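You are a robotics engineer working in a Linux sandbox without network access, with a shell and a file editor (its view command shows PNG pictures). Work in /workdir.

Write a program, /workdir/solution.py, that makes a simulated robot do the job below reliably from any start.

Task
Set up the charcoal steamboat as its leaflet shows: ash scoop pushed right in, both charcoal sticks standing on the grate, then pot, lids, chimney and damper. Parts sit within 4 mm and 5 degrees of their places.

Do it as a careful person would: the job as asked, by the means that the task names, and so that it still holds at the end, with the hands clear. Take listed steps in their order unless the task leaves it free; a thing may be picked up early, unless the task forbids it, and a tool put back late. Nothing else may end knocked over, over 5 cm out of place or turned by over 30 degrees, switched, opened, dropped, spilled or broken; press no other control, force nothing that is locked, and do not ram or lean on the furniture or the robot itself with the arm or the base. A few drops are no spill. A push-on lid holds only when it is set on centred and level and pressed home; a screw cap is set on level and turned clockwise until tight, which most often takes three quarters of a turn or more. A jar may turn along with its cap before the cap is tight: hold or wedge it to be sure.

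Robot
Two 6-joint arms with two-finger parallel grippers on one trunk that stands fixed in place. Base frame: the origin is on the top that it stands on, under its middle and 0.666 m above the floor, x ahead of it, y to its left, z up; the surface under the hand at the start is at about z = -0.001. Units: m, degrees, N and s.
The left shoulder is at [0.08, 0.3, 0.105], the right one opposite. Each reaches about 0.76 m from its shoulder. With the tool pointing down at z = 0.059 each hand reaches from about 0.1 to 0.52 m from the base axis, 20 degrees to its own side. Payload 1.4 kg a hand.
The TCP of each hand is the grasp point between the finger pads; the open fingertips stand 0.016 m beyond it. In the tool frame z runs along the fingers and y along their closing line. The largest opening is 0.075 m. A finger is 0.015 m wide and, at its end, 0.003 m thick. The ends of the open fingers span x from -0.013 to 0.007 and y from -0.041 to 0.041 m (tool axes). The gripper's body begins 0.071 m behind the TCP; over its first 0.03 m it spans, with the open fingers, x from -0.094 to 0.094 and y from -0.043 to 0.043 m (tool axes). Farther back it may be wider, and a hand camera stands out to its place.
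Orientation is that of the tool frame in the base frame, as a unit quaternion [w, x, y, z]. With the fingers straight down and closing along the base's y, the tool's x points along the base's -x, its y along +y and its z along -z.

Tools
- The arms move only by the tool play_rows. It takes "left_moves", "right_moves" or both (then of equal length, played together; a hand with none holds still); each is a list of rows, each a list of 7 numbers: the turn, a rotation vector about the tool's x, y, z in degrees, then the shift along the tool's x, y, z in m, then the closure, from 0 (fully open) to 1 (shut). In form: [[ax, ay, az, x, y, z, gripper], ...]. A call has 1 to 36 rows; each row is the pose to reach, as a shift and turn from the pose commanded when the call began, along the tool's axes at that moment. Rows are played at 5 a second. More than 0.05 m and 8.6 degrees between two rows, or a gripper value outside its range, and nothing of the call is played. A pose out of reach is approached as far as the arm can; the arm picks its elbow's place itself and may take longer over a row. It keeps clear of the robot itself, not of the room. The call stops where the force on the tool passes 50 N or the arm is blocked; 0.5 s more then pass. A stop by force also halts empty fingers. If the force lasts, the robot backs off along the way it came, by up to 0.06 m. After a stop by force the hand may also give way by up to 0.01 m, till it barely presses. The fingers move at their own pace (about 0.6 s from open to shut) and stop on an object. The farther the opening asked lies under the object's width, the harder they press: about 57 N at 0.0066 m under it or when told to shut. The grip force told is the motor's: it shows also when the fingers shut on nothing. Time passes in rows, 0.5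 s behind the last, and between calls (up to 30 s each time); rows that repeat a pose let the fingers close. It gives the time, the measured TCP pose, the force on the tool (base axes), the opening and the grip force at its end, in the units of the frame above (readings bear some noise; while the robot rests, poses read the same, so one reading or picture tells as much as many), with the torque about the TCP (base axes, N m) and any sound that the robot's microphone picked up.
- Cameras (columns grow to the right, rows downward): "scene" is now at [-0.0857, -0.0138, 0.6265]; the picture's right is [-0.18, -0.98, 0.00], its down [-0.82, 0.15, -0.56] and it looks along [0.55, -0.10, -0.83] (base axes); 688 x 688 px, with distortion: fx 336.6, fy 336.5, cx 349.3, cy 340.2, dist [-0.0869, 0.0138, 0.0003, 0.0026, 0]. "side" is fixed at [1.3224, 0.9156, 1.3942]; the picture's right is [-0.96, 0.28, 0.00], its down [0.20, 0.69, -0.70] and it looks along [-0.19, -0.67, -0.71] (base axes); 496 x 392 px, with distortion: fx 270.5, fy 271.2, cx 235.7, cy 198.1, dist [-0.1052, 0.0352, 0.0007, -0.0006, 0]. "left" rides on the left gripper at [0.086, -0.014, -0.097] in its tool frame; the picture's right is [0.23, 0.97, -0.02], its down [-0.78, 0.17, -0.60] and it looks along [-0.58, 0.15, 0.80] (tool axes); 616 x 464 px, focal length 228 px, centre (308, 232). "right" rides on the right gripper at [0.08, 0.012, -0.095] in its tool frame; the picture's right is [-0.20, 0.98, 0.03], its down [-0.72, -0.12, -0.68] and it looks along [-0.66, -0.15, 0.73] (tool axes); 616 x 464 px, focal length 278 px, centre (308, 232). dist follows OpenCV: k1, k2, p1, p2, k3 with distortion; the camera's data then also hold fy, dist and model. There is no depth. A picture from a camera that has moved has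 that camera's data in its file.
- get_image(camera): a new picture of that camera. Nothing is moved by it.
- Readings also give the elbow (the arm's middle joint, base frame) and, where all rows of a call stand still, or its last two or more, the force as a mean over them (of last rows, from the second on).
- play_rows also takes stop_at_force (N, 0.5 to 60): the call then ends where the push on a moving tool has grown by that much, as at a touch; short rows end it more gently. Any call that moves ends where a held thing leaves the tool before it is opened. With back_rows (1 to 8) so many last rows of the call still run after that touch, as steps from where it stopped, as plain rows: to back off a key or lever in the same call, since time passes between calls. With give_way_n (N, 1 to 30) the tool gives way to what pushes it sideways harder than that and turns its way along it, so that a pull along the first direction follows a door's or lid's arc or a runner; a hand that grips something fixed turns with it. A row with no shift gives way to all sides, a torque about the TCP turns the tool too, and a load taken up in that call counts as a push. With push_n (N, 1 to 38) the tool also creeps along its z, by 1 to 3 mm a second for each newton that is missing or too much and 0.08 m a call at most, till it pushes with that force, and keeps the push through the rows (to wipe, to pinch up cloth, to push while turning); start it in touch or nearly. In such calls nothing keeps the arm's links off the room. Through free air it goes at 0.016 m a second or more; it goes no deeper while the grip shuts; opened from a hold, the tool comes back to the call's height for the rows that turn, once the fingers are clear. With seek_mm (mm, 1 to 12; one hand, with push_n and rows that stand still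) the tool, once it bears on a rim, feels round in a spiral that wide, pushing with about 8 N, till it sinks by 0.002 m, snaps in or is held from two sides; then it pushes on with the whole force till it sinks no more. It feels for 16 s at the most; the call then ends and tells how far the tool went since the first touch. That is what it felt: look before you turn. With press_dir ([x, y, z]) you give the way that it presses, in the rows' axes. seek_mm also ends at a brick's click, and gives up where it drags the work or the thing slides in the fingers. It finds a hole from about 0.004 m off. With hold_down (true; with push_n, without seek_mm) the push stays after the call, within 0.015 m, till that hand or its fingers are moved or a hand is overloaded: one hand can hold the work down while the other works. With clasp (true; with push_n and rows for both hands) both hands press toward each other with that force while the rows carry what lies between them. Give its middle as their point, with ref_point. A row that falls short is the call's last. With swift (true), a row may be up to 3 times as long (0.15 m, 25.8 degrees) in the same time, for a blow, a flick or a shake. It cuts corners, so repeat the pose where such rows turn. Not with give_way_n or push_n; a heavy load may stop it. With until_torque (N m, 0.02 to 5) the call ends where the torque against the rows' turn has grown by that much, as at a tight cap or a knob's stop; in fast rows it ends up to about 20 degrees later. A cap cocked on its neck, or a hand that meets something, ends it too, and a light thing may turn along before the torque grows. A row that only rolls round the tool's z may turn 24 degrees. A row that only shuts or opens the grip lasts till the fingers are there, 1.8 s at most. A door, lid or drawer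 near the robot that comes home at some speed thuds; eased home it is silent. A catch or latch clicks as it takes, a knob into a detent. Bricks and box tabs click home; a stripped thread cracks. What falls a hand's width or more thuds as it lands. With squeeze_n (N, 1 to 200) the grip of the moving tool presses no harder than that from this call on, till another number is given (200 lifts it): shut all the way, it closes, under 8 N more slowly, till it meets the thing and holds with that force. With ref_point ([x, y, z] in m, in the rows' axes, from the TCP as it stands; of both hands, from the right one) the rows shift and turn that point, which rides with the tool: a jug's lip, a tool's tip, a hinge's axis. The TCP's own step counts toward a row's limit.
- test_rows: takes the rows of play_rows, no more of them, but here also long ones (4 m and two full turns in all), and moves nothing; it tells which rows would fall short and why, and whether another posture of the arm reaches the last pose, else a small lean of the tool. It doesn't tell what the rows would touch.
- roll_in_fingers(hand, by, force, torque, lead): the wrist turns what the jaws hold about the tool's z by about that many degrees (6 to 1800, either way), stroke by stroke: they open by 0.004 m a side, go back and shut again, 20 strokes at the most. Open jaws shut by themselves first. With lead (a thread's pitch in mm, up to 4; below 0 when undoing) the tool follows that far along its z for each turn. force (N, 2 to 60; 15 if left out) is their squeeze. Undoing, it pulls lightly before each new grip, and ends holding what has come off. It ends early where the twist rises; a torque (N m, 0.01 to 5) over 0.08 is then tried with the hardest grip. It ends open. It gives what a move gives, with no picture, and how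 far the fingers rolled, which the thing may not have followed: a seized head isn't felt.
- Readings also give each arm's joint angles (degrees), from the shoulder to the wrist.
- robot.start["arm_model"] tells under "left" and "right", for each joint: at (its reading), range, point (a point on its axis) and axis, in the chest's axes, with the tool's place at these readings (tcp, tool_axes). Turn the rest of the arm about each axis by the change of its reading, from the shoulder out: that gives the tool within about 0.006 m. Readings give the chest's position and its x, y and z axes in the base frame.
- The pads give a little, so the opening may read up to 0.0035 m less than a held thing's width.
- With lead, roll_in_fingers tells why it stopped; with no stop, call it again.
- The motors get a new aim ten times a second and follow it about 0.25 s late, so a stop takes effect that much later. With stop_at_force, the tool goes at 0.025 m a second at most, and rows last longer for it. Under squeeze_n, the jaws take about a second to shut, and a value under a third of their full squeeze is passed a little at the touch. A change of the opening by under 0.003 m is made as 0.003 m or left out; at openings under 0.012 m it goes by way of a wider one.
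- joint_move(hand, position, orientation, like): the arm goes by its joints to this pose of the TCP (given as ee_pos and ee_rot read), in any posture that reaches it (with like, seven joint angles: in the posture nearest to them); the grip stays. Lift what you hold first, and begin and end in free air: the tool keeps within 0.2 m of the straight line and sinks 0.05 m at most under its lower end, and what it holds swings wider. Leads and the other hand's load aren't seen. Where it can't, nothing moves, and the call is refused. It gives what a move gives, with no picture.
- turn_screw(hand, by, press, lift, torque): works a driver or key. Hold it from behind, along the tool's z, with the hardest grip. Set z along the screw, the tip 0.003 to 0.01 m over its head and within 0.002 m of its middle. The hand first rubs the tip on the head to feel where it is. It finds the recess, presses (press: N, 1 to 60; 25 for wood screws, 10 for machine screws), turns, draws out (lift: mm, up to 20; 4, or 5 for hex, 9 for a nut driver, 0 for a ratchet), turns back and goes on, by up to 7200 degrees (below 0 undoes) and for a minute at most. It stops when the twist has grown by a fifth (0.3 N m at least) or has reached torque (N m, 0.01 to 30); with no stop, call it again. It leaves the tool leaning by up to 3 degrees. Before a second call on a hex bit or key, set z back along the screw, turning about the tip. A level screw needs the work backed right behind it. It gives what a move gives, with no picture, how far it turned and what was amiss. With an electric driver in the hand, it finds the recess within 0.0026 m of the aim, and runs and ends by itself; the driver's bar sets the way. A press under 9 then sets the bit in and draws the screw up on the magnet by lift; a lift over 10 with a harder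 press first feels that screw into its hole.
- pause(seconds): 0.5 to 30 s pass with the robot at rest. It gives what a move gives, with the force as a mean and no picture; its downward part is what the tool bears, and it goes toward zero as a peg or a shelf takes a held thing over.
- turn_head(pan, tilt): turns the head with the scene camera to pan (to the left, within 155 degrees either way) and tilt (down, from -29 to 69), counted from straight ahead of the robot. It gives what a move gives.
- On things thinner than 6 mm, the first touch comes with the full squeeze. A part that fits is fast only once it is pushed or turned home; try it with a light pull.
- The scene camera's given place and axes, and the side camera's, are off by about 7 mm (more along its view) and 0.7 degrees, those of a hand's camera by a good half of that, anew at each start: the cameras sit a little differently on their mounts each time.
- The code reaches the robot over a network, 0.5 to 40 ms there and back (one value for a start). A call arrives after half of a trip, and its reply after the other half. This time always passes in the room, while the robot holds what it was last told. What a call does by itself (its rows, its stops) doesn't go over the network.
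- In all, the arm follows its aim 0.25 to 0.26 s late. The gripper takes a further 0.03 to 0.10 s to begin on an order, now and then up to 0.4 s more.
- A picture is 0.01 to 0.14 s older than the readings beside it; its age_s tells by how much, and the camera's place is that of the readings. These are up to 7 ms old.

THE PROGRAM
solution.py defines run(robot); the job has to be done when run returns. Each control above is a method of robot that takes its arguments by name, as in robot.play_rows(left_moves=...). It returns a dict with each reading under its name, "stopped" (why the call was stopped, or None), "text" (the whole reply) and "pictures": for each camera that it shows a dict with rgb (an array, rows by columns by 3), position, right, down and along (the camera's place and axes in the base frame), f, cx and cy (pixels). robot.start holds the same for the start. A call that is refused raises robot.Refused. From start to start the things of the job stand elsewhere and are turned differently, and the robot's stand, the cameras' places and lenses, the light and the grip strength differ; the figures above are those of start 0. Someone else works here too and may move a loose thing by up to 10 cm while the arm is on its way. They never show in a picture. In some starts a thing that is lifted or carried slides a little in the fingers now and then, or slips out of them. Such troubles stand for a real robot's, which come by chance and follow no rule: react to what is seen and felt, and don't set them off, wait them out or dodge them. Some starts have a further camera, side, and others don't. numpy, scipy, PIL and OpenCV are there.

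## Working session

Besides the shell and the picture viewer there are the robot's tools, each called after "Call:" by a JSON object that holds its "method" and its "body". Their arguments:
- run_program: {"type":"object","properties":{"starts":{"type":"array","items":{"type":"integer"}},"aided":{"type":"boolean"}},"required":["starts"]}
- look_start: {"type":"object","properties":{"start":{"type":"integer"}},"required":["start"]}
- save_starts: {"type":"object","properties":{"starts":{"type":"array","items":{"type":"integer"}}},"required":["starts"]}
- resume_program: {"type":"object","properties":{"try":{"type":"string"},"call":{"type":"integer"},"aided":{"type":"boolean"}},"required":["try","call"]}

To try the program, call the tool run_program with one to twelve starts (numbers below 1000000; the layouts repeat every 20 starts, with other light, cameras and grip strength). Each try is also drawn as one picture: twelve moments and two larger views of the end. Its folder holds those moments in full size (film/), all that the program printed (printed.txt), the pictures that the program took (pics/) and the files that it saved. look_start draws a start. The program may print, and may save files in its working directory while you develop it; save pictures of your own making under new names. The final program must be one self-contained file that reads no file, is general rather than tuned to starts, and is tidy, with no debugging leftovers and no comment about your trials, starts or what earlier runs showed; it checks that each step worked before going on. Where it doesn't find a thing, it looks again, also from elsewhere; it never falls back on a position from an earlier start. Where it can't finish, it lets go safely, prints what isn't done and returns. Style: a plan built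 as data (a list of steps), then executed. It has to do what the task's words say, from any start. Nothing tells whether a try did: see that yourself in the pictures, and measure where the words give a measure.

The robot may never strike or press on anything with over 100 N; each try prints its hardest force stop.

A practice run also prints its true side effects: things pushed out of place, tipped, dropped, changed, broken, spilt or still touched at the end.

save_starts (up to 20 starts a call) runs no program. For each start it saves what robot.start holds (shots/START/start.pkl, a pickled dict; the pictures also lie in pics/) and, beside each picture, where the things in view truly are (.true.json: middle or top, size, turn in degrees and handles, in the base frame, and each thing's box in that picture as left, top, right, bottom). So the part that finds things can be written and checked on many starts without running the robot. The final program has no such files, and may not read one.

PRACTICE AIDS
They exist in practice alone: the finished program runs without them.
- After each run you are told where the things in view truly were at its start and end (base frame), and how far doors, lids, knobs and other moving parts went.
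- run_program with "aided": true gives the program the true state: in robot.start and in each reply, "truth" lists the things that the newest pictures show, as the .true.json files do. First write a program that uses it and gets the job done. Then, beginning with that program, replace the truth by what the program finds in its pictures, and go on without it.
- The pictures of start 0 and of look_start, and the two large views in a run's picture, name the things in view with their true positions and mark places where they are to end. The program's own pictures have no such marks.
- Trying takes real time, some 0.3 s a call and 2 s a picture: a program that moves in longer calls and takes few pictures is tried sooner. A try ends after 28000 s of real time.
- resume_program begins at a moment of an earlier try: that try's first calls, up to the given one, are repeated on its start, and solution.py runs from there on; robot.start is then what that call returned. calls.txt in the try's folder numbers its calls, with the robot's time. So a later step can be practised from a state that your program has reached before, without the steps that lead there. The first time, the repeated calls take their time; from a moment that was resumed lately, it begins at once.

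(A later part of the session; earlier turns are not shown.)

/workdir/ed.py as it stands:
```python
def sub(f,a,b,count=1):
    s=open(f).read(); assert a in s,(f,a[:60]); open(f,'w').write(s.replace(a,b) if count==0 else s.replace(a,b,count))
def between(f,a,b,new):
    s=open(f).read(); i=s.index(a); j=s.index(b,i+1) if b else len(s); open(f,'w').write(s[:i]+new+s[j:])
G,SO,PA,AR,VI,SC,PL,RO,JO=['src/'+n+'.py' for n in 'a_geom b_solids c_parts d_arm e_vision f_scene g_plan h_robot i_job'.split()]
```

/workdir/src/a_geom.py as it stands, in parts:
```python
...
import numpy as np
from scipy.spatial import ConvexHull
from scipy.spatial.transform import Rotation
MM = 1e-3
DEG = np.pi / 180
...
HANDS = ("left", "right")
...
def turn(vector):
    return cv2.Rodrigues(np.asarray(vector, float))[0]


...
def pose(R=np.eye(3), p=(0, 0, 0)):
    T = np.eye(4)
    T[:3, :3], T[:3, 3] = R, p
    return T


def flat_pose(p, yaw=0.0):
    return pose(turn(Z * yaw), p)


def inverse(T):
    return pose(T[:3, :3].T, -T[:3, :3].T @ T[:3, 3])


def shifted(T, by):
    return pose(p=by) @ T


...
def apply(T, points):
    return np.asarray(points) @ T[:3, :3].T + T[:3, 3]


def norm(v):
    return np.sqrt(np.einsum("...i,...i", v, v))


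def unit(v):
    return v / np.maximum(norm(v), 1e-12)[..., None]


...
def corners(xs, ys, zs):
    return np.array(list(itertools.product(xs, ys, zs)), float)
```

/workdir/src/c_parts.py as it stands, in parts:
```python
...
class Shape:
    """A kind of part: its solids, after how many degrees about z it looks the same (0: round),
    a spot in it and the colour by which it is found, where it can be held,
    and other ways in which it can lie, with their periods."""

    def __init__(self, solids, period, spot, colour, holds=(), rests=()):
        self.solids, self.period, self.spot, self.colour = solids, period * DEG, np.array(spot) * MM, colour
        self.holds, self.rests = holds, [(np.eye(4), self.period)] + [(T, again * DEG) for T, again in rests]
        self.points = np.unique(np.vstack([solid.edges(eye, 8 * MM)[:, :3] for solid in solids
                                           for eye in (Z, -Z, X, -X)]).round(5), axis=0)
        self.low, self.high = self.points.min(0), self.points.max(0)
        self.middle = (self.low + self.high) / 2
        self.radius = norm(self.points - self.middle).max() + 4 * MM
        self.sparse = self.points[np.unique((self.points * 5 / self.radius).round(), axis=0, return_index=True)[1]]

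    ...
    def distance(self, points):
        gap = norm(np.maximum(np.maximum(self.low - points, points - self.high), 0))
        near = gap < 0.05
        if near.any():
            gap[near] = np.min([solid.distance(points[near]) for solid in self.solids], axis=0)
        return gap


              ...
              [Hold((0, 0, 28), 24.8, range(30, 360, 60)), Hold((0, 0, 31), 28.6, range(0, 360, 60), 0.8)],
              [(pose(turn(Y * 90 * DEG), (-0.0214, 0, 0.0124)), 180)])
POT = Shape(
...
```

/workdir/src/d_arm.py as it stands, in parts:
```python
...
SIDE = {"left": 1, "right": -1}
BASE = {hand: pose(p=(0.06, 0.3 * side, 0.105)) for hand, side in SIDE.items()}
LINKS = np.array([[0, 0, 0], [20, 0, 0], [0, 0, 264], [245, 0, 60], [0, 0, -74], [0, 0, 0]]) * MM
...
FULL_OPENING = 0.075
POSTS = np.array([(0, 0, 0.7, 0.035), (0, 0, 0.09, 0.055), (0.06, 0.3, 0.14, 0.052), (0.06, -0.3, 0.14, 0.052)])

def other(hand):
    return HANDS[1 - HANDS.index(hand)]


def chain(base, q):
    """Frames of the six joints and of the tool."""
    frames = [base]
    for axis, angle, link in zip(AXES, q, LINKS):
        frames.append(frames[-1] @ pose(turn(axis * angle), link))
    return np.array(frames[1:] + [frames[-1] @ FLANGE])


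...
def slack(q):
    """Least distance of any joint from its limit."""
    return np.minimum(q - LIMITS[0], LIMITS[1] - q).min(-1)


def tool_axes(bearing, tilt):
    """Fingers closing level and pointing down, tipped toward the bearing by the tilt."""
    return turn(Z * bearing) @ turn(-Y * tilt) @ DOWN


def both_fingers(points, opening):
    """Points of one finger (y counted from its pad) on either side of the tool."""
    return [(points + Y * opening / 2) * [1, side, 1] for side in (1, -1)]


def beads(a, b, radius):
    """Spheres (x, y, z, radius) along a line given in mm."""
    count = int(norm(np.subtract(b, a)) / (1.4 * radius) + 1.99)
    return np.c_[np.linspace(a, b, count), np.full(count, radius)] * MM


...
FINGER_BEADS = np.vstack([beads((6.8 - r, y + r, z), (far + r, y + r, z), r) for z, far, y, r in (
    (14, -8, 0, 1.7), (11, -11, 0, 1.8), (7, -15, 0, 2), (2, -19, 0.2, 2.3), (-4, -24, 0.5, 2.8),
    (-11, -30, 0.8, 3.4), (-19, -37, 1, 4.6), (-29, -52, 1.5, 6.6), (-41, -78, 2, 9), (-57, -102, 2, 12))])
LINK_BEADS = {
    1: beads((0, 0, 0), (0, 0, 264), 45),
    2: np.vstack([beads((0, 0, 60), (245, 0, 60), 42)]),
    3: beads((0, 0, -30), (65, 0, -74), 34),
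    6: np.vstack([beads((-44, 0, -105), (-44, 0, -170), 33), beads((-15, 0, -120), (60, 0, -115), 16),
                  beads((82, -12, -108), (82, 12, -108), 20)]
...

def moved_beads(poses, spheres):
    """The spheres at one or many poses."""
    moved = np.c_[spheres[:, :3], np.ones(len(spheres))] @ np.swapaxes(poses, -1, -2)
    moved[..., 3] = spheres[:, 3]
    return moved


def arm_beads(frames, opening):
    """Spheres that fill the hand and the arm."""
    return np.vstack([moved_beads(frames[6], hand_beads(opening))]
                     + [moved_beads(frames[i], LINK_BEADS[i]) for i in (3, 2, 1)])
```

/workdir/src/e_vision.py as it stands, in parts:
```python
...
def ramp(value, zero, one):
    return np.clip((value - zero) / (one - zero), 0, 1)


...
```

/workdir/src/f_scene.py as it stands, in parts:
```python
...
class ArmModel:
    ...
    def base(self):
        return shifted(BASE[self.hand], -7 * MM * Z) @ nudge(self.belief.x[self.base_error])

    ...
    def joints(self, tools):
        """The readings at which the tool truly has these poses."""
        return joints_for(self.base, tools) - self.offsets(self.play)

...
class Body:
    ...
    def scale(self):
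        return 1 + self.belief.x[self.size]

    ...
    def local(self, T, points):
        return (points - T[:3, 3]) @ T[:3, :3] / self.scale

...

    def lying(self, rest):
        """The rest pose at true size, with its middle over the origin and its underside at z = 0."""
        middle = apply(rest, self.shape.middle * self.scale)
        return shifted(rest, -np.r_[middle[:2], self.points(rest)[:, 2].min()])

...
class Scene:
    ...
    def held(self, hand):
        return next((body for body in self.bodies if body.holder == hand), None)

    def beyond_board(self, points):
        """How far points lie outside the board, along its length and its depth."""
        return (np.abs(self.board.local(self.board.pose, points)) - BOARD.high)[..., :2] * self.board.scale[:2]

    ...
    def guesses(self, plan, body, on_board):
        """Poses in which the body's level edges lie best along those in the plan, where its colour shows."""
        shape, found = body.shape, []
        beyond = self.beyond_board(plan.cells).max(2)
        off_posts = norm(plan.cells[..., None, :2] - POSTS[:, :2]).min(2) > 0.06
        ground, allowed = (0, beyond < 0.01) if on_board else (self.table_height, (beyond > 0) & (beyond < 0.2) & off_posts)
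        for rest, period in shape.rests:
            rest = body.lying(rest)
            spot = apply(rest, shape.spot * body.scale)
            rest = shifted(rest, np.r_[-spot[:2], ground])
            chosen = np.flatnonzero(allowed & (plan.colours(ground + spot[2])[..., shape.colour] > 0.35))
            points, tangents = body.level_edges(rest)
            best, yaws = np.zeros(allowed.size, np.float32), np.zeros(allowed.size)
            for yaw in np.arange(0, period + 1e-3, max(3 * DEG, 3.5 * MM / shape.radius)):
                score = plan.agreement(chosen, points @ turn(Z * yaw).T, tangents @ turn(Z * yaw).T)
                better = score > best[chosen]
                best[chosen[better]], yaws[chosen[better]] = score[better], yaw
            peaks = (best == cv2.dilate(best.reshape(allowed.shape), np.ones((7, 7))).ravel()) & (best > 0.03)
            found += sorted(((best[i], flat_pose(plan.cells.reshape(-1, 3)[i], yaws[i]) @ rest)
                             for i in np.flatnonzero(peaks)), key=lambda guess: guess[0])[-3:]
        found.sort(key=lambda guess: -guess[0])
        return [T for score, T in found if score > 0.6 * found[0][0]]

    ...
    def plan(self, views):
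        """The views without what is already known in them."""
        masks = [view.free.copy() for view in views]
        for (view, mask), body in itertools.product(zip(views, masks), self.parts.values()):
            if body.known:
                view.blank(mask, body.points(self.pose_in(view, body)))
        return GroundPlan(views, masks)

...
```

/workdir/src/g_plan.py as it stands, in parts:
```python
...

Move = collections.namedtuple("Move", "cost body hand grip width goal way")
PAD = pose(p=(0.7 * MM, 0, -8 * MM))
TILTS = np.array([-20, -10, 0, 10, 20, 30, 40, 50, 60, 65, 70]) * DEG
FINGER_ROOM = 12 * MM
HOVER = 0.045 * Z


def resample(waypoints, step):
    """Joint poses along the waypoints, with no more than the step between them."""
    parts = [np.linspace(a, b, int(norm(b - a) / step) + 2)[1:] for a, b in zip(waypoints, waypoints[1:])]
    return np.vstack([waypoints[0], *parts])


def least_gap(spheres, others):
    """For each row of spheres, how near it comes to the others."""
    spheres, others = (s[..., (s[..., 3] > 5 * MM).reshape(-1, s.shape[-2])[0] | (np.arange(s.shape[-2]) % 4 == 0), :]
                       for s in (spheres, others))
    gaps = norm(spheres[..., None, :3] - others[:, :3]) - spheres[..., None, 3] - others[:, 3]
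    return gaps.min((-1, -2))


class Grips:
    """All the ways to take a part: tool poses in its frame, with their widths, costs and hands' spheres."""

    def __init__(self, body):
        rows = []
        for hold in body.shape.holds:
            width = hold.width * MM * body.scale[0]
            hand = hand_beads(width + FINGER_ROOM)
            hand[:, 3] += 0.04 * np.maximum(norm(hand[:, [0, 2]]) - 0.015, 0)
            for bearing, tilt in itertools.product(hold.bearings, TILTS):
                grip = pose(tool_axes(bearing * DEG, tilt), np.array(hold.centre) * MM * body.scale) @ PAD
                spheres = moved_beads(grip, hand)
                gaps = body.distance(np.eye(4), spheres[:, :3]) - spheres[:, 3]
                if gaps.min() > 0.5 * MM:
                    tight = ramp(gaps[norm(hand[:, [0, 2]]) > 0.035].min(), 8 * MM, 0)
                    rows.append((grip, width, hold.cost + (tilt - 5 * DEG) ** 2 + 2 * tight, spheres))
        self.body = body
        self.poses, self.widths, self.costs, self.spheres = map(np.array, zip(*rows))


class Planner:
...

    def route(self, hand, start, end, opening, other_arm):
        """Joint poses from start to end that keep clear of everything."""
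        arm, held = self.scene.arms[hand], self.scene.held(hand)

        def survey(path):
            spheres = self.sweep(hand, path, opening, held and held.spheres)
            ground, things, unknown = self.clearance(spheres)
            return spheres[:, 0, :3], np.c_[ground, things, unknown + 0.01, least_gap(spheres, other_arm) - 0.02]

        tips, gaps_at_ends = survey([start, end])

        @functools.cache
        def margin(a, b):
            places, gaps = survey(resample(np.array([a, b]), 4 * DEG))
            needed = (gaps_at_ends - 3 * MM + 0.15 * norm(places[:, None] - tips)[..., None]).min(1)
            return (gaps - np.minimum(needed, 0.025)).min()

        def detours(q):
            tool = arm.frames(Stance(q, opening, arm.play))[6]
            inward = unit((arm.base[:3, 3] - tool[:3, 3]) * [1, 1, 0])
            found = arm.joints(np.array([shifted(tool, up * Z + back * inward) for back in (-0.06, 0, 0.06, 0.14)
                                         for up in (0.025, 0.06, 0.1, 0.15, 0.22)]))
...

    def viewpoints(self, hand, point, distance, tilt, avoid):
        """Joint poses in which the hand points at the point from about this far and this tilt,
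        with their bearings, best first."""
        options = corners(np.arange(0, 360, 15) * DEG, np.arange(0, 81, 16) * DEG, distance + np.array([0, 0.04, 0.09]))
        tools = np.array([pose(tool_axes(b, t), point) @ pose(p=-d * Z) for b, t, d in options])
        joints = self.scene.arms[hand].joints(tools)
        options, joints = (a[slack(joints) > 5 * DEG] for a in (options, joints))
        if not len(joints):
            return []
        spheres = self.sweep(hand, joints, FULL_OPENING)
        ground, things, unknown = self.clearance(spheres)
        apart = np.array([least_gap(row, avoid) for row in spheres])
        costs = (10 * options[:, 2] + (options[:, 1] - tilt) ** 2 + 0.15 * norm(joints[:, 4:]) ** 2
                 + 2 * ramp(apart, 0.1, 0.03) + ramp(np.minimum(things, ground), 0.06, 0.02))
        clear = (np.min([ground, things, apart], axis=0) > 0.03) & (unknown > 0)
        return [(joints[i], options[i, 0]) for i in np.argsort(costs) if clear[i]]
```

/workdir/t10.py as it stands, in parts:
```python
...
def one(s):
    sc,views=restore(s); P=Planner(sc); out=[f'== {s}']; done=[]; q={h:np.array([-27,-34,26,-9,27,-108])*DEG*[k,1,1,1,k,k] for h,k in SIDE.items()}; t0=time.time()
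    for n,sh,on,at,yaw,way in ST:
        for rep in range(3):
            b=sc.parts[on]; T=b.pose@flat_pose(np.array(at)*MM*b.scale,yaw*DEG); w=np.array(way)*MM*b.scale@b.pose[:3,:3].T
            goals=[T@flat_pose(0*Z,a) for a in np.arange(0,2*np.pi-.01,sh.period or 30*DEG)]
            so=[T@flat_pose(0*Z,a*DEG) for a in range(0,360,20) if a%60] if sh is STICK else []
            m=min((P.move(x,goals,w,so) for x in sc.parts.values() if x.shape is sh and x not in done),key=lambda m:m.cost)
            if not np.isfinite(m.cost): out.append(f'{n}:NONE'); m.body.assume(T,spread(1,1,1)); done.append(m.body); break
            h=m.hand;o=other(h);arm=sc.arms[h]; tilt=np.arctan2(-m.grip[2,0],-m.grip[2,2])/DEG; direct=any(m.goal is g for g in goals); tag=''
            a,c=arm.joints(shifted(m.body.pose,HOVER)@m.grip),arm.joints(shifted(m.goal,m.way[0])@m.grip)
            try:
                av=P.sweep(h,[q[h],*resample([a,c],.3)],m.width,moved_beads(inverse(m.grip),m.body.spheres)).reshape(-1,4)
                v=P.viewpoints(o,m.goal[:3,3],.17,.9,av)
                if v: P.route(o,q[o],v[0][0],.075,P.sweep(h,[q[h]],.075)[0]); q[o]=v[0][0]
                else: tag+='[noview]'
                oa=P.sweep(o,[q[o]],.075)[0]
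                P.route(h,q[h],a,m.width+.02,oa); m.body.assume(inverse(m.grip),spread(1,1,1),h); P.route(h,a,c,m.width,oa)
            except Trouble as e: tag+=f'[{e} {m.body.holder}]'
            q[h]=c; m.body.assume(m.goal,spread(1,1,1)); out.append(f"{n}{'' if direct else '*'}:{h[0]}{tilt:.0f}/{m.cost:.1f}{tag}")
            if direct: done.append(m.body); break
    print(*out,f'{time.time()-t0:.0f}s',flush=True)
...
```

View /workdir/v/a.png

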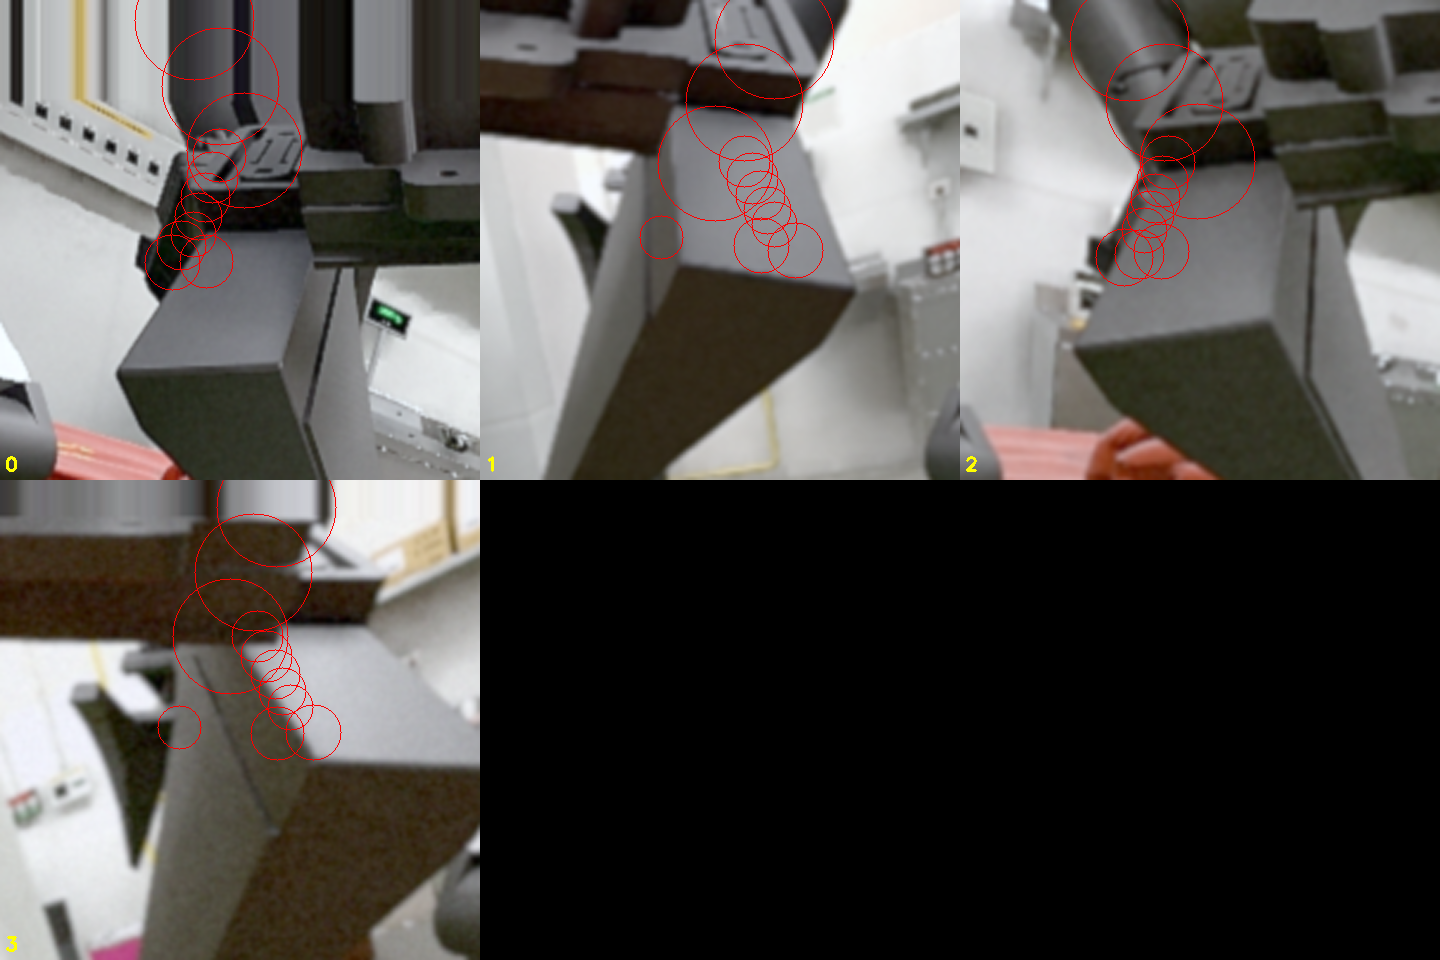

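```bash
cd /workdir && python - <<'EOF'
from ed import *
sub(AR,'POSTS = np.array([(0, 0, 0.7, 0.035), (0, 0, 0.09, 0.055), (0.06, 0.3, 0.14, 0.052), (0.06, -0.3, 0.14, 0.052)])','POSTS = np.array([(0, 0, 0.7, 0.035), (0, 0, 0.09, 0.055), (0.06, 0.3, 0.06, 0.042), (0.06, -0.3, 0.06, 0.042)])\nFOOT_PLATE = np.array([0.05, 0.112])')
sub(AR,'1: beads((0, 0, 0), (0, 0, 264), 45),','1: beads((0, 0, 40), (0, 0, 264), 45),')
between(AR,'    6: np.vstack([beads((-44','def moved_beads','''    6: np.vstack([beads((-44, 0, -105), (-44, 0, -170), 33), beads((-15, 0, -120), (55, 0, -115), 14)]
                 + [beads((-2, y, -76), (-85, y, -76), 15) for y in (-38, -13, 13, 38)])}


def hand_beads(hand, opening):
    fingers = np.c_[np.vstack(both_fingers(FINGER_BEADS[:, :3], opening)), np.tile(FINGER_BEADS[:, 3], 2)]
    camera = np.array([83, -16 * SIDE[hand], -106, 17]) * MM
    return np.vstack([fingers, LINK_BEADS[6], camera])


''')
between(AR,'def arm_beads',None,'''def shoulder_gap(base, q, spheres):
    """For each joint pose, how near its row of spheres comes to that arm's shoulder and upper arm."""
    x, y, z = np.moveaxis(spheres[..., :3] - base[:3, 3], -1, 0)
    c, s = np.cos(q[..., None]), np.sin(q[..., None])
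    out, across = x * c[..., 0, :] + y * s[..., 0, :] - LINKS[1, 0], y * c[..., 0, :] - x * s[..., 0, :]
    along = np.clip(out * s[..., 1, :] + z * c[..., 1, :], 0, LINKS[2, 2])
    radial = np.hypot(out - along * s[..., 1, :], z - along * c[..., 1, :])
    return (np.hypot(np.maximum(radial - 0.034, 0), np.maximum(np.abs(across) - 0.035, 0)) - spheres[..., 3]).min(-1)
''')
sub(PA,'''    and other ways in which it can lie, with their periods."""

    def __init__(self, solids, period, spot, colour, holds=(), rests=()):''','''    other ways in which it can lie, with their periods, and whether it is the same upside down."""

    def __init__(self, solids, period, spot, colour, holds=(), rests=(), reversible=False):''')
sub(PA,'''        self.points = np.unique(''','''        self.reversible = reversible
        self.points = np.unique(''')
sub(PA,'(-0.0214, 0, 0.0124)), 180)])','(-0.0214, 0, 0.0124)), 180)], reversible=True)')
sub(SC,'''    def lying(self, rest):
''','''    def flips(self):
        """Poses in its own frame that leave the part as it is, end for end."""
        return [np.eye(4), pose(turn(X * np.pi), 2 * self.shape.middle * self.scale)][:1 + self.shape.reversible]

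    def alike(self, T):
        """Poses that can't be told from T."""
        yaws = np.arange(0, 2 * np.pi - DEG, self.shape.period or 30 * DEG)
        return [T @ flat_pose(0 * Z, yaw) @ flip for flip in self.flips() for yaw in yaws]

    def lying(self, rest):
''')
sub(SC,'off_posts = norm(plan.cells[..., None, :2] - POSTS[:, :2]).min(2) > 0.06','off_posts = norm(plan.cells[..., None, :2] - POSTS[:, :2]).min(2) > 0.06')
between(PL,'Move = collections','    def route(','''Move = collections.namedtuple("Move", "cost body hand grip width goal way")
PAD = pose(p=(0.7 * MM, 0, -8 * MM))
TILTS = np.array([-30, -25, -20, -10, 0, 10, 20, 30, 40, 45, 50, 60, 65, 70]) * DEG
FINGER_ROOM = 12 * MM
HOVER = 0.04 * Z


def resample(waypoints, step):
    """Joint poses along the waypoints, with no more than the step between them."""
    parts = [np.linspace(a, b, int(norm(b - a) / step) + 2)[1:] for a, b in zip(waypoints, waypoints[1:])]
    return np.vstack([waypoints[0], *parts])


def least_gap(spheres, others):
    """For each row of spheres, how near it comes to the others."""
    flat = spheres.reshape(-1, 4)
    distances, nearest = KDTree(others[:, :3]).query(flat[:, :3], 4)
    return ((distances - others[nearest, 3]).min(1) - flat[:, 3]).reshape(spheres.shape[:-1]).min(-1)


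class Grips:
    """All the ways to take a part: hand, tool pose in the part's frame, width, cost and the hand's spheres."""

    def __init__(self, body):
        rows = []
        for hand, hold in itertools.product(HANDS, body.shape.holds):
            width = hold.width * MM * body.scale[0]
            bulk = hand_beads(hand, width + FINGER_ROOM)
            from_pads = norm(bulk[:, [0, 2]])
            bulk[:, 3] += 0.03 * np.maximum(from_pads - 0.015, 0)
            for bearing, tilt, flip in itertools.product(hold.bearings, TILTS, body.flips()):
                grip = flip @ pose(tool_axes(bearing * DEG, tilt), np.array(hold.centre) * MM * body.scale) @ PAD
                spheres = moved_beads(grip, bulk)
                gaps = body.distance(np.eye(4), spheres[:, :3]) - spheres[:, 3]
                cost = hold.cost + (tilt - 5 * DEG) ** 2 + 2 * ramp(gaps[from_pads > 0.035].min(), 8 * MM, 0)
                if gaps.min() > 0.5 * MM:
                    rows.append((hand, grip, width, cost, spheres))
        self.body = body
        self.hands, self.poses, self.widths, self.costs, self.spheres = map(np.array, zip(*rows))


class Planner:
    """Chooses grips, resting places, viewpoints and routes that are in reach and clear of things."""

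    def __init__(self, scene):
        self.scene = scene
        self.grips = functools.cache(Grips)

    def clearance(self, spheres, skip=None):
        """For each row of spheres: its gaps to the ground, to things, and to where unknown things may stand,
        which is beside and behind the board."""
        scene, board = self.scene, self.scene.board
        p, r = spheres[..., :3].reshape(-1, 3), spheres[..., 3].ravel()
        (x, y, z), beyond = (board.local(board.pose, p) * board.scale).T, scene.beyond_board(p)
        about_robot = p[:, :2] - np.mean([arm.base - BASE[hand] for hand, arm in scene.arms.items()], 0)[:2, 3]
        off_plates = (np.abs(about_robot[:, None] - POSTS[2:, :2]) - FOOT_PLATE).max(2).min(1)
        outside = beyond.max(1)
        ground = z - scene.table_height * (np.minimum(outside, off_plates) > r)
        leaflet = np.max([0.008 + 0.3 * z - np.where(y > 0, beyond[:, 1], -1), np.abs(x) - 0.25, z - 0.32], axis=0)
        posts = np.maximum(norm(about_robot[:, None] - POSTS[:, :2]) - POSTS[:, 3], z[:, None] - POSTS[:, 2]).min(1)
        things = np.min([leaflet, posts] + [body.distance(body.pose, p) for body in scene.parts.values()
                                            if body.known and body is not skip and not body.holder], axis=0)
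        unknown = np.minimum(np.maximum(0.01 - outside, z - 0.12), np.maximum(0.07 - outside, z - 0.3))
        between_arms = np.minimum(0.42 - np.abs(p[:, 1]), np.maximum(beyond[:, 1] * (y < 0), 0.2 - p[:, 0]))
        gaps = ground, things, np.where(between_arms > 0, np.maximum(unknown, between_arms + r), unknown)
        return [(gap - r).reshape(spheres.shape[:-1]).min(-1) for gap in gaps]

    def strain(self, grips, T, way, rough=False):
        """For each grip, the cost of holding the part at T and at the way's offsets from it."""
        places = np.array([shifted(T, offset) for offset in (0 * Z, *way)])
        costs = np.full(len(grips.costs), np.inf)
        level = (np.abs(grips.poses[:, :3, 1] @ T[2, :3]) < 0.35) & (grips.poses[:, :3, 2] @ T[2, :3] < -0.3)
        for hand, arm in self.scene.arms.items():
            chosen = np.flatnonzero(level & (grips.hands == hand))
            q = arm.joints(places[:, None] @ grips.poses[chosen])
            lowest = (grips.spheres[chosen] @ np.r_[T[2, :3], -1]).min(1) + T[2, 3]
            possible = (slack(q).min(0) > 3 * DEG) & (lowest > self.scene.table_height)
            chosen, q = chosen[possible], q[:, possible]
            costs[chosen] = 2 * ramp(slack(q).min(0), 14 * DEG, 0) ** 2
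            if len(chosen) and not rough:
                spheres = moved_beads(places, grips.spheres[chosen].reshape(-1, 4)).reshape(q.shape[:2] + (-1, 4))
                ground, things, unknown = (gap.min(0) for gap in self.clearance(spheres, grips.body))
                far_shoulder = norm(spheres[..., :2] - BASE[other(hand)][:2, 3]) - spheres[..., 3] - 0.09
                robot = np.minimum(shoulder_gap(arm.base, q, spheres), far_shoulder.min(2)).min(0)
                costs[chosen] += (3 * ramp(things, 0.015, 0) ** 2 + 3 * ramp(unknown, 0.01, -0.1)
                                  + 6 * ramp(robot, 0.015, -0.005) ** 2 + 2 * ramp(ground, 3 * MM, -MM))
                costs[chosen[(ground < -MM) | (things < MM) | (robot < -5 * MM)]] = np.inf
        return costs

    def free_places(self, body):
        """Poses on the board, well clear of other things, in which the part can be laid about as it lies now."""
        board, places = self.scene.board, []
        rests = [T for rest, _ in body.shape.rests for T in body.alike(rest)]
        rest = body.lying(max(rests, key=lambda T: T[2, :3] @ body.pose[2, :3]))
        turned = np.array([flat_pose(0 * Z, yaw * DEG) @ rest for yaw in range(0, 360, 30)])
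        for spot in corners(np.linspace(-0.9, 0.9, 19), np.linspace(-0.8, 0.8, 9), [0]):
            poses = shifted(turned, apply(board.pose, spot * BOARD.high * board.scale) * [1, 1, 0])
            spheres = moved_beads(poses, body.spheres)
            on_board = self.scene.beyond_board(spheres[..., :3]).max((1, 2)) < 0.2 * body.shape.radius - 0.02
            places += list(poses[on_board & (self.clearance(spheres, body)[1] > 0.015)])
        return places

    def move(self, body, seat, way, stopovers=()):
        """The best move to the seat, or else to a place from which a fresh grip gets there."""
        grips, goals = self.grips(body), body.alike(seat)
        pick = self.strain(grips, body.pose, [HOVER]) + grips.costs
        puts = np.array([self.strain(grips, goal, way) for goal in goals])

        def best(costs, goal, way, later=0.0):
            i = costs.argmin()
            return Move(costs[i] + later, body, str(grips.hands[i]), grips.poses[i], grips.widths[i], goal, way)

        def via(place, way, rough=False):
            there = self.strain(grips, place, way, rough)
            later = (there + grips.costs + puts.min(0)).min() + 2 + norm(place[:3, 3] - body.pose[:3, 3])
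            return best(pick + there, place, way, later)

        moves = [best(pick + put, goal, way) for put, goal in zip(puts, goals)]
        if min(move.cost for move in moves) > pick.min() + puts.min() + 2.5:
            places = sorted(self.free_places(body), key=lambda place: via(place, [HOVER], True).cost)
            moves += [via(place, [HOVER, 6 * MM * Z]) for place in places[:10] + places[10:200:10]]
            moves += [via(place, way) for place in stopovers]
        return min(moves, key=lambda move: move.cost)

    def sweep(self, hand, path, opening, load=()):
        """At each joint pose: the spheres of the hand, its load (given in the tool frame) and the arm."""
        arm = self.scene.arms[hand]
        frames = np.array([arm.frames(Stance(q, opening, arm.play)) for q in path])
        return np.hstack([moved_beads(frames[:, 6], np.vstack([hand_beads(hand, opening), *load]))]
                         + [moved_beads(frames[:, link], LINK_BEADS[link]) for link in (3, 2, 1)])

''')
sub(PL,'''        arm, held = self.scene.arms[hand], self.scene.held(hand)

        def survey(path):
            spheres = self.sweep(hand, path, opening, held and held.spheres)
            ground, things, unknown = self.clearance(spheres)
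            return spheres[:, 0, :3], np.c_[ground, things, unknown + 0.01, least_gap(spheres, other_arm) - 0.02]

        tips, gaps_at_ends = survey([start, end])
''','''        arm, held = self.scene.arms[hand], self.scene.held(hand)
        load = [moved_beads(held.pose, held.spheres)] if held else []

        def survey(path):
            spheres = self.sweep(hand, path, opening, load)
            ground, things, unknown = self.clearance(spheres)
            shoulder = shoulder_gap(arm.base, path, spheres[:, :-len(LINK_BEADS[1]) - len(LINK_BEADS[2])])
            apart = least_gap(spheres, other_arm)
            return spheres[:, 0, :3], np.c_[ground, things, unknown + 0.02, shoulder + 0.008, apart - 0.01]

        tips, gaps_at_ends = survey(np.array([start, end]))
''')
sub(PL,'np.array([least_gap(row, avoid) for row in spheres])','least_gap(spheres, avoid)')
sub(G,'import ConvexHull','import ConvexHull, KDTree')
sub('t10.py',"            goals=[T@flat_pose(0*Z,a) for a in np.arange(0,2*np.pi-.01,sh.period or 30*DEG)]\n","")
sub('t10.py',"P.move(x,goals,w,so)","P.move(x,T,w,so)")
sub('t10.py',"[T@flat_pose(0*Z,a*DEG) for a in range(0,360,20) if a%60]","[T@flat_pose(0*Z,a*DEG)@f for a in range(0,360,20) if a%60 for f in sc.parts['first stick'].flips()]")
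sub('t10.py',"any(m.goal is g for g in goals)","any(np.allclose(m.goal,g) for g in m.body.alike(T))")
sub('t10.py',"np.arctan2(-m.grip[2,0],-m.grip[2,2])","np.arctan2(-(m.goal@m.grip)[2,0],-(m.goal@m.grip)[2,2])")
sub('t10.py',"m.width,moved_beads(inverse(m.grip),m.body.spheres))","m.width,[moved_beads(inverse(m.grip),m.body.spheres)])")
sub('t10.py',"f'[{e} {m.body.holder}]'","f'[{str(e)[4]} noway {m.body.holder}]'")
EOF
timeout 550 python t10.py
```

```text
== 21 scoop:r0/2.0 grate:l10/0.0 st1:l30/1.6 st2:l20/1.1 pot:l30/0.2 l1:r30/0.6 l2:r20/2.1 ch:r40/0.4 da:l50/4.0 17s
== 20 scoop:r-10/2.0[noview] grate:r10/0.0[noview] st1:r20/2.1[noview] st2:l30/2.3[noview] pot:l30/0.2[noview] l1:r20/0.1 l2:r10/0.5 ch:r40/0.7 da:r30/2.1 18s
== 23 scoop:r-0/1.0[noview] grate:l10/0.0 st1:l30/1.9 st2:l0/2.0 pot:l30/0.2 l1:l30/0.6[noview] l2:l30/0.8[noview] ch:l40/0.4 da:r50/2.9[noview][r noway None] 10s
== 22 scoop:r40/1.9[noview] grate:l20/0.1[noview] st1:r30/1.8[noview][r noway None] st2:l20/2.3[noview] pot:l30/0.2[noview] l1:r30/0.3[noview] l2:r-20/1.5[noview] ch:r40/0.6[noview] da:l50/2.4[noview] 12s
== 24 scoop:l20/1.9[noview] grate:r10/0.0[noview] st1:r30/2.0[noview] st2:l65/4.5 pot:l30/0.2 l1:r20/0.1 l2:r20/0.2 ch:r40/0.9 da:r50/4.0 12s
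== 25 scoop:r0/3.6[noview] grate:l20/0.1 st1:l20/1.3 st2:l10/3.5 pot:l30/0.2 l1:l40/0.6[noview] l2:r30/0.2 ch:r45/0.5 da*:l-25/3.9[noview] da:l45/1.1 25s
== 26 scoop:r0/2.2 grate:l20/0.1[noview] st1:l20/1.9[noview] st2:l65/3.3[noview] pot:l30/0.2[noview] l1:r30/0.5[noview][r noway None] l2:r30/0.4[noview] ch:r40/0.4 da:r50/3.8 17s
== 27 scoop:l10/2.1[noview] grate:l10/0.0 st1:l-0/2.1 st2:l20/2.1 pot:l20/0.1 l1:l30/0.6[noview][l noway None] l2:l30/0.5[noview][l noway None] ch:l30/0.7 da*:l-20/4.6[noview] da:l30/1.6 23s
== 28 scoop*:r20/3.9 scoop:r20/1.7 grate:l20/0.1[noview] st1:l20/1.5[noview] st2:l20/1.4[noview] pot:l30/0.2[noview] l1*:r-10/2.4[noview][r noway None] l1:l30/0.2[noview] l2:r30/0.4 ch:r45/0.5 da:r50/1.7[noview] 23s
== 29 scoop:r20/2.0[noview] grate:r10/0.1[noview] st1:r20/1.3[noview] st2:l65/8.7[noview] pot:l40/0.4[noview] l1:r30/0.5[noview] l2:r30/0.2[noview] ch:r50/0.6[noview] da:r45/2.0[noview][r noway None] 12s
== 30 scoop:l40/1.6[noview] grate:r20/0.1[noview] st1:r20/1.6[noview] st2:r45/2.0[noview] pot:l40/0.4[noview][l noway None] l1:r40/0.9[noview] l2:r30/0.4[noview] ch:r40/0.4[noview] da:r40/1.2[noview][r noway right] 14s
== 31 scoop:r-0/2.4[noview] grate:l20/0.1 st1:l50/1.8 st2:l65/4.9 pot:l40/0.4[noview] l1:r30/0.3 l2:r30/2.5 ch:r45/0.5 da:r50/1.6 14s
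== 32 scoop:r-10/3.3[noview] grate:r10/0.0[noview] st1:r40/2.1[noview][r noway right] st2:l70/6.5[noview] pot:l30/0.2[noview] l1:r20/0.1[noview] l2:r30/0.2[noview] ch:r40/0.4[noview] da:r40/1.5[noview] 13s
== 33 scoop:r-10/2.2[noview] grate:r10/0.0[noview] st1:r20/1.7[noview] st2:l20/1.7 pot:l30/0.2[noview] l1:r20/1.1 l2:r20/0.1 ch:r30/0.5 da:r30/2.1 11s
== 34 scoop:r-10/2.5 grate:r10/0.0[noview] st1:r20/1.4[noview] st2:l20/2.0[l noway None] pot:l30/0.4[noview] l1:r20/0.1 l2:r20/1.6 ch:r40/0.4 da:l50/2.5[noview] 13s
== 36 scoop:r-20/2.0 grate:r-0/0.0[noview] st1:r20/1.6[noview] st2:l20/1.6[noview] pot:r20/0.1[noview] l1:r10/0.2 l2:r40/0.4 ch:r30/0.2 da:r40/2.4 11s
== 35 scoop:r10/2.3[noview] grate:l20/0.1[noview] st1:l30/1.6[noview] st2:l30/1.7[noview] pot:l30/0.2[noview] l1:r40/0.7[noview] l2:r30/0.6[noview] ch:r40/0.5[noview] da*:l-30/3.7[noview] da:l40/1.2[noview] 22s
== 37 scoop:r-10/2.4[noview] grate:r10/0.0[noview] st1:l20/2.0 st2:l65/3.5 pot:l30/0.2[noview] l1:r20/0.1 l2:r20/0.1 ch:r30/0.2 da:l45/1.7[noview][l noway left] 15s
== 38 scoop:r-10/2.7[noview] grate:l10/0.0 st1:r40/2.4[noview][r noway None] st2:l65/6.3 pot:l30/0.2 l1:r30/0.2 l2:r-10/0.8 ch:r30/0.2 da:l50/2.3[noview] 11s
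== 39 scoop:r0/2.0 grate:l10/0.0 st1:r30/1.6[noview][r noway None] st2:l20/1.4 pot:l20/0.1 l1:l45/1.1[noview] l2:r20/0.1 ch:r30/0.2 da*:l-10/6.7[noview] da:l30/1.6 22s
```

```bash
cd /workdir && python - <<'EOF'
from ed import *
between(PL,'    def viewpoints(',None,'''    def postures(self, hand):
        """An even spread of joint poses with the hand in the air, and their tool poses."""
        low, high = np.array([[-115, -55, -25, -75, -55, -105], [50, 35, 45, -8, 55, 105]]) * DEG
        shares = np.outer(np.arange(8000), np.sqrt([2, 3, 5, 7, 11, 13])) % 1
        arm, joints = self.scene.arms[hand], mirrored(hand, low + shares * (high - low))
        return joints, np.array([arm.frames(Stance(q, 0, arm.play))[6] for q in joints])

    def viewpoints(self, hand, point, elevation, avoid, eyes=()):
        """Joint poses, best first, from which the camera sees the point from about this far above the level,
        across the lines of sight of the other eyes, with the arm clear of the spheres to avoid."""
        joints, tools = self.postures(hand)
        sight = point - (tools @ self.scene.arms[hand].mount)[:, :3, 3]
        x, y, z = np.einsum("ni,nij->jn", sight, tools[:, :3, :3])
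        costs = (((np.arctan2(-x, z) - 24 * DEG) / (12 * DEG)) ** 2 + (np.arctan2(y, z) / (30 * DEG)) ** 4
                 + ((norm(sight) - 0.2) / 0.08) ** 2 + ((np.arcsin(-unit(sight)[:, 2]) - elevation) / (20 * DEG)) ** 2
                 + sum(2.5 * (unit(sight) @ unit(point - eye)) ** 6 for eye in eyes))
        for batch in np.split(np.argsort(costs)[:2000], 20):
            spheres = self.sweep(hand, joints[batch], FULL_OPENING)
            ground, things, unknown = self.clearance(spheres)
            room = np.min([ground, things, unknown + 0.03, least_gap(spheres, avoid) - 0.015,
                           self.own_gap(hand, joints[batch], spheres)], axis=0)
            for i in np.argsort(costs[batch] + ramp(room, 0.06, 0.03)):
                if room[i] > 0.03:
                    self.last_cost = costs[batch[i]]  # DEV
                    yield joints[batch[i]]
''')
sub(PL,'''        self.grips = functools.cache(Grips)
''','''        self.grips, self.postures = functools.cache(Grips), functools.cache(self.postures)
''')
sub(PL,'''    def route(''','''    def own_gap(self, hand, path, spheres):
        return shoulder_gap(self.scene.arms[hand].base, path, spheres[:, :-len(LINK_BEADS[1]) - len(LINK_BEADS[2])])

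    def route(''')
sub(PL,'''            shoulder = shoulder_gap(arm.base, path, spheres[:, :-len(LINK_BEADS[1]) - len(LINK_BEADS[2])])
            apart = least_gap(spheres, other_arm)
''','''            shoulder, apart = self.own_gap(hand, path, spheres), least_gap(spheres, other_arm)
''')
sub(PL,'costs[chosen] = 2 * ramp(slack(q).min(0), 14 * DEG, 0) ** 2','costs[chosen] = 2 * ramp(slack(q).min(0), 14 * DEG, 0) ** 2 + 3 * ramp(SIDE[hand] * T[1, 3], 0, -0.3) ** 2')
sub(AR,'''def chain(''','''def mirrored(hand, q):
    """The left arm's joint pose, for either arm."""
    return q * np.array([SIDE[hand], 1, 1, 1, SIDE[hand], SIDE[hand]])


def chain(''')
sub(AR,'1: beads((0, 0, 40), (0, 0, 264), 45),','1: beads((0, 0, 70), (0, 0, 264), 45),')
between('t10.py',"                v=P.viewp","                oa=","""                v=next(P.viewpoints(o,m.goal[:3,3],35*DEG,av,[(m.goal@m.grip@arm.mount)[:3,3]]),None)
                if v is not None: tag+=f'v{P.last_cost:.0f}'; P.route(o,q[o],v,.075,P.sweep(h,[q[h]],.075)[0]); q[o]=v; tag+='.'
                else: tag+='[noview]'
""")
EOF
timeout 550 python t10.py
```

```text
== 20 scoop:r-10/2.0v4. grate:r10/0.2v12. st1:l45/2.6v0. st2:l30/2.4v1. pot:l30/0.4v3. l1:r20/0.1v2. l2:r10/0.5v3. ch:r40/0.7v1. da:r30/2.1v1. 20s
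== 21 scoop:r0/2.0v2. grate:l10/0.0v2. st1:l30/1.6v2. st2:l20/1.1v2. pot:l30/0.2v3. l1:r30/0.6v2. l2:r20/2.1v3. ch:r40/0.4v1. da:l50/4.0v1. 22s
== 22 scoop:r40/1.9v1. grate:l20/0.1v2. st1:l20/2.0v2. st2:l20/2.3v3. pot:l30/0.2v3. l1:r30/0.3v2. l2:r-20/1.5v3. ch:r40/0.6v1. da:l50/2.4v1. 14s
== 23 scoop:r-0/1.6v5. grate:l10/0.0v2. st1:l30/1.9v1. st2:l0/2.0v3. pot:l30/0.2v3. l1:l30/1.1v5. l2:l30/1.2v4. ch:l40/0.4v3. da:r50/3.8v1.[r noway right] 13s
== 24 scoop:r20/2.0v2. grate:l20/0.2v2. st1:l20/2.2v2. st2:l65/4.5v3. pot:l30/0.3v3. l1:r20/0.1v3. l2:r20/0.2v3. ch:r40/0.9v1. da:r50/4.0v0. 14s
== 25 scoop:r0/3.7v2. grate:l20/0.1v1. st1:l20/1.3v1. st2:l10/3.5v1. pot:l30/0.2v3. l1:r40/0.8v1. l2:r30/0.2v2. ch:r45/0.5v1. da*:l-25/3.9v7. da:l45/1.1v0. 28s
== 26 scoop:r0/2.2v3. grate:l20/0.1v2. st1:l20/2.0v1. st2:l65/3.3v3. pot:l30/0.3v3. l1:r30/0.5v2. l2:r30/0.4v2. ch:r40/0.4v1. da:r50/3.8v1. 15s
== 28 scoop*:r20/4.0v3. scoop:r20/1.9v1. grate:l20/0.1v1. st1:l20/1.5v1. st2:l20/1.4v2. pot:l30/0.2v3. l1*:r-10/2.8v13. l1:r40/0.6v2. l2:r30/0.5v3. ch:r45/0.6v0. da:l45/1.8v0. 24s
== 27 scoop:l10/2.1v10. grate:l10/0.0v2. st1:l-0/2.1v4. st2:l20/2.1v3. pot:l20/0.1v3. l1:l30/0.9v12. l2:r20/1.2v1. ch:r40/1.1v1. da*:l-20/4.6v8. da:l30/1.6v0. 25s
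== 29 scoop:r20/2.0v1. grate:r10/0.2v11. st1:l30/2.0v1. st2:l65/8.9v2. pot:l40/0.7v4. l1:r30/0.5v1. l2:r30/0.2v4. ch:r50/0.6v1. da:r45/2.0v1. 14s
== 30 scoop:r20/1.8v2. grate:l20/0.3v1. st1:l50/2.1v1. st2:l20/2.2v1. pot:l40/0.5v3. l1:r40/0.9v1. l2:r30/0.4v2. ch:r40/0.4v3. da:r40/1.2v1. 15s
== 31 scoop:r-0/2.4v3. grate:l20/0.1v2. st1:l50/1.9v1. st2:l65/4.9v1. pot:l40/0.4v3. l1:r30/0.3v3. l2:r30/2.5v4. ch:r45/0.5v1. da:r50/1.6v1. 15s
== 32 scoop:r-10/3.3v4. grate:l20/0.3v1. st1:l50/2.7v1. st2:l70/6.6v2. pot:l30/0.4v2. l1:r20/0.1v2. l2:r30/0.2v3. ch:r40/0.4v1. da:r40/1.5v1. 15s
== 33 scoop:r-10/2.2v4. grate:l20/0.2v1. st1:l30/2.3v2. st2:l20/1.8v1. pot:l30/0.4v2. l1:r20/1.1v3. l2:r20/0.1v3. ch:r30/0.5v1. da:r30/2.1v1. 14s
== 34 scoop:r-10/2.5v4. grate:r10/0.1v7. st1:r20/2.3v13. st2:l20/2.3v1.[l noway None] pot:l30/0.7v3. l1:r20/0.1v2. l2:r20/1.6v3. ch:r40/0.4v1. da:r40/2.5v0. 15s
== 36 scoop:r-20/2.0v5. grate:r-0/0.0v10. st1:r20/1.9v10. st2:l20/2.1v1. pot:r20/0.2v6. l1:r10/0.2v3. l2:r40/0.4v3. ch:r30/0.2v2. da:r40/2.4v1. 13s
== 35 scoop:r10/2.3v2. grate:l20/0.1v0. st1:l30/1.6v0. st2:l30/1.7v1. pot:l30/0.2v3. l1:r40/0.7v2. l2:r30/0.6v2. ch:r40/0.6v1. da*:l-30/3.7v7. da:l40/1.2v1. 23s
== 37 scoop:r-10/2.4v4. grate:l30/0.2v1. st1:l20/2.1v1. st2:l65/3.5v2. pot:l30/0.2v3. l1:r20/0.1v2. l2:r20/0.1v2. ch:r30/0.2v0. da:l45/1.8v0.[l noway left] 19s
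== 38 scoop:r-10/2.7v3. grate:l10/0.0v3. st1:l-10/2.4v3. st2:l65/6.3v3. pot:l30/0.2v2. l1:r30/0.2v3. l2:r-10/0.8v3. ch:r30/0.2v1. da:l50/2.3v1. 15s
== 39 scoop:r0/2.0v2. grate:l10/0.1v2. st1:l20/1.8v2[r noway None] st2:l20/1.5v2. pot:l20/0.2v3. l1:r30/1.5v4. l2:r20/0.1v3. ch:r30/0.2v0. da*:l-10/6.8v10. da:l30/1.6v1. 25s
```

```bash
cd /workdir && sed -n '/def sweep/,$p' src/g_plan.py && cat mock.py | head -40 && cat mont.py
```

```text
    def sweep(self, hand, path, opening, load=()):
        """At each joint pose: the spheres of the hand, its load (given in the tool frame) and the arm."""
        arm = self.scene.arms[hand]
        frames = np.array([arm.frames(Stance(q, opening, arm.play)) for q in path])
        return np.hstack([moved_beads(frames[:, 6], np.vstack([hand_beads(hand, opening), *load]))]
                         + [moved_beads(frames[:, link], LINK_BEADS[link]) for link in (3, 2, 1)])

    def own_gap(self, hand, path, spheres):
        return shoulder_gap(self.scene.arms[hand].base, path, spheres[:, :-len(LINK_BEADS[1]) - len(LINK_BEADS[2])])

    def route(self, hand, start, end, opening, other_arm):
        """Joint poses from start to end that keep clear of everything."""
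        arm, held = self.scene.arms[hand], self.scene.held(hand)
        load = [moved_beads(held.pose, held.spheres)] if held else []

        def survey(path):
            spheres = self.sweep(hand, path, opening, load)
            ground, things, unknown = self.clearance(spheres)
            shoulder, apart = self.own_gap(hand, path, spheres), least_gap(spheres, other_arm)
            return spheres[:, 0, :3], np.c_[ground, things, unknown + 0.02, shoulder + 0.008, apart - 0.01]

        tips, gaps_at_ends = survey(np.array([start, end]))

        @functools.cache
        def margin(a, b):
            places, gaps = survey(resample(np.array([a, b]), 4 * DEG))
            needed = (gaps_at_ends - 3 * MM + 0.15 * norm(places[:, None] - tips)[..., None]).min(1)
            return (gaps - np.minimum(needed, 0.025)).min()

        def detours(q):
            tool = arm.frames(Stance(q, opening, arm.play))[6]
            inward = unit((arm.base[:3, 3] - tool[:3, 3]) * [1, 1, 0])
            found = arm.joints(np.array([shifted(tool, up * Z + back * inward) for back in (-0.06, 0, 0.06, 0.14)
                                         for up in (0.025, 0.06, 0.1, 0.15, 0.22)]))
            found = np.clip(found[found[:, 2] > -60 * DEG], LIMITS[0] + 4 * DEG, LIMITS[1] - 4 * DEG)
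            return [tuple(q), *map(tuple, found)]

        paths = [(tuple(start), a, b, tuple(end)) for a, b in itertools.product(detours(start), detours(end))]
        paths.sort(key=lambda path: norm(np.diff(path, axis=0)).sum())
        for allowed, path in itertools.product((0, 0.012), paths):
            if all(margin(path[i], path[i + 1]) > -allowed for i in (0, 2, 1)):
        raise Trouble(f"the {hand} arm has no clear way")

    def postures(self, hand):
        """An even spread of joint poses with the hand in the air, and their tool poses."""
        low, high = np.array([[-115, -55, -25, -75, -55, -105], [50, 35, 45, -8, 55, 105]]) * DEG
        shares = np.outer(np.arange(8000), np.sqrt([2, 3, 5, 7, 11, 13])) % 1
        arm, joints = self.scene.arms[hand], mirrored(hand, low + shares * (high - low))
        return joints, np.array([arm.frames(Stance(q, 0, arm.play))[6] for q in joints])

    def viewpoints(self, hand, point, elevation, avoid, eyes=()):
        """Joint poses, best first, from which the camera sees the point from about this far above the level,
        across the lines of sight of the other eyes, with the arm clear of the spheres to avoid."""
        joints, tools = self.postures(hand)
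        sight = point - (tools @ self.scene.arms[hand].mount)[:, :3, 3]
        x, y, z = np.einsum("ni,nij->jn", sight, tools[:, :3, :3])
        costs = (((np.arctan2(-x, z) - 24 * DEG) / (12 * DEG)) ** 2 + (np.arctan2(y, z) / (30 * DEG)) ** 4
                 + ((norm(sight) - 0.2) / 0.08) ** 2 + ((np.arcsin(-unit(sight)[:, 2]) - elevation) / (20 * DEG)) ** 2
                 + sum(2.5 * (unit(sight) @ unit(point - eye)) ** 6 for eye in eyes))
        for batch in np.split(np.argsort(costs)[:2000], 20):
            spheres = self.sweep(hand, joints[batch], FULL_OPENING)
            ground, things, unknown = self.clearance(spheres)
            room = np.min([ground, things, unknown + 0.03, least_gap(spheres, avoid) - 0.015,
                           self.own_gap(hand, joints[batch], spheres)], axis=0)
            for i in np.argsort(costs[batch] + ramp(room, 0.06, 0.03)):
                if room[i] > 0.03:
                    self.last_cost = costs[batch[i]]  # DEV
                    yield joints[batch[i]]
import pickle,json,sys
from solution import *
class M:
    def __init__(s,n):
        s.start=pickle.load(open(f'shots/{n}/start.pkl','rb')); s.start['truth']=json.load(open(f'shots/{n}/pics/000_scene.true.json'))['things']
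    def play_rows(s,**k): return {'stopped':None}
    def get_image(s,**k): return {}
run(M(0))
import sys,cv2,pickle,numpy as np
def mont(ims,out,cols=3,labels=None,scale=1):
    ims=[np.ascontiguousarray(i) for i in ims]
    if scale!=1: ims=[cv2.resize(i,None,fx=scale,fy=scale,interpolation=cv2.INTER_AREA if scale<1 else cv2.INTER_CUBIC) for i in ims]
    h,w=ims[0].shape[:2]
    ims=[i if i.shape[:2]==(h,w) else cv2.resize(i,(w,h)) for i in ims]
    if labels is not None:
        for i,l in zip(ims,labels): cv2.putText(i,str(l),(5,h-10),0,0.6,(0,255,255),2)
    while len(ims)%cols: ims.append(np.zeros_like(ims[0]))
    cv2.imwrite(out,np.vstack([np.hstack(ims[i:i+cols]) for i in range(0,len(ims),cols)]))
if __name__=='__main__':
    st,log=pickle.load(open(sys.argv[1],'rb'))
    idx=list(map(int,sys.argv[3:]))
    mont([log[i]['im']['pictures'][log[i]['h']]['rgb'][::-1,::-1,::-1] for i in idx],sys.argv[2],3,idx)
```

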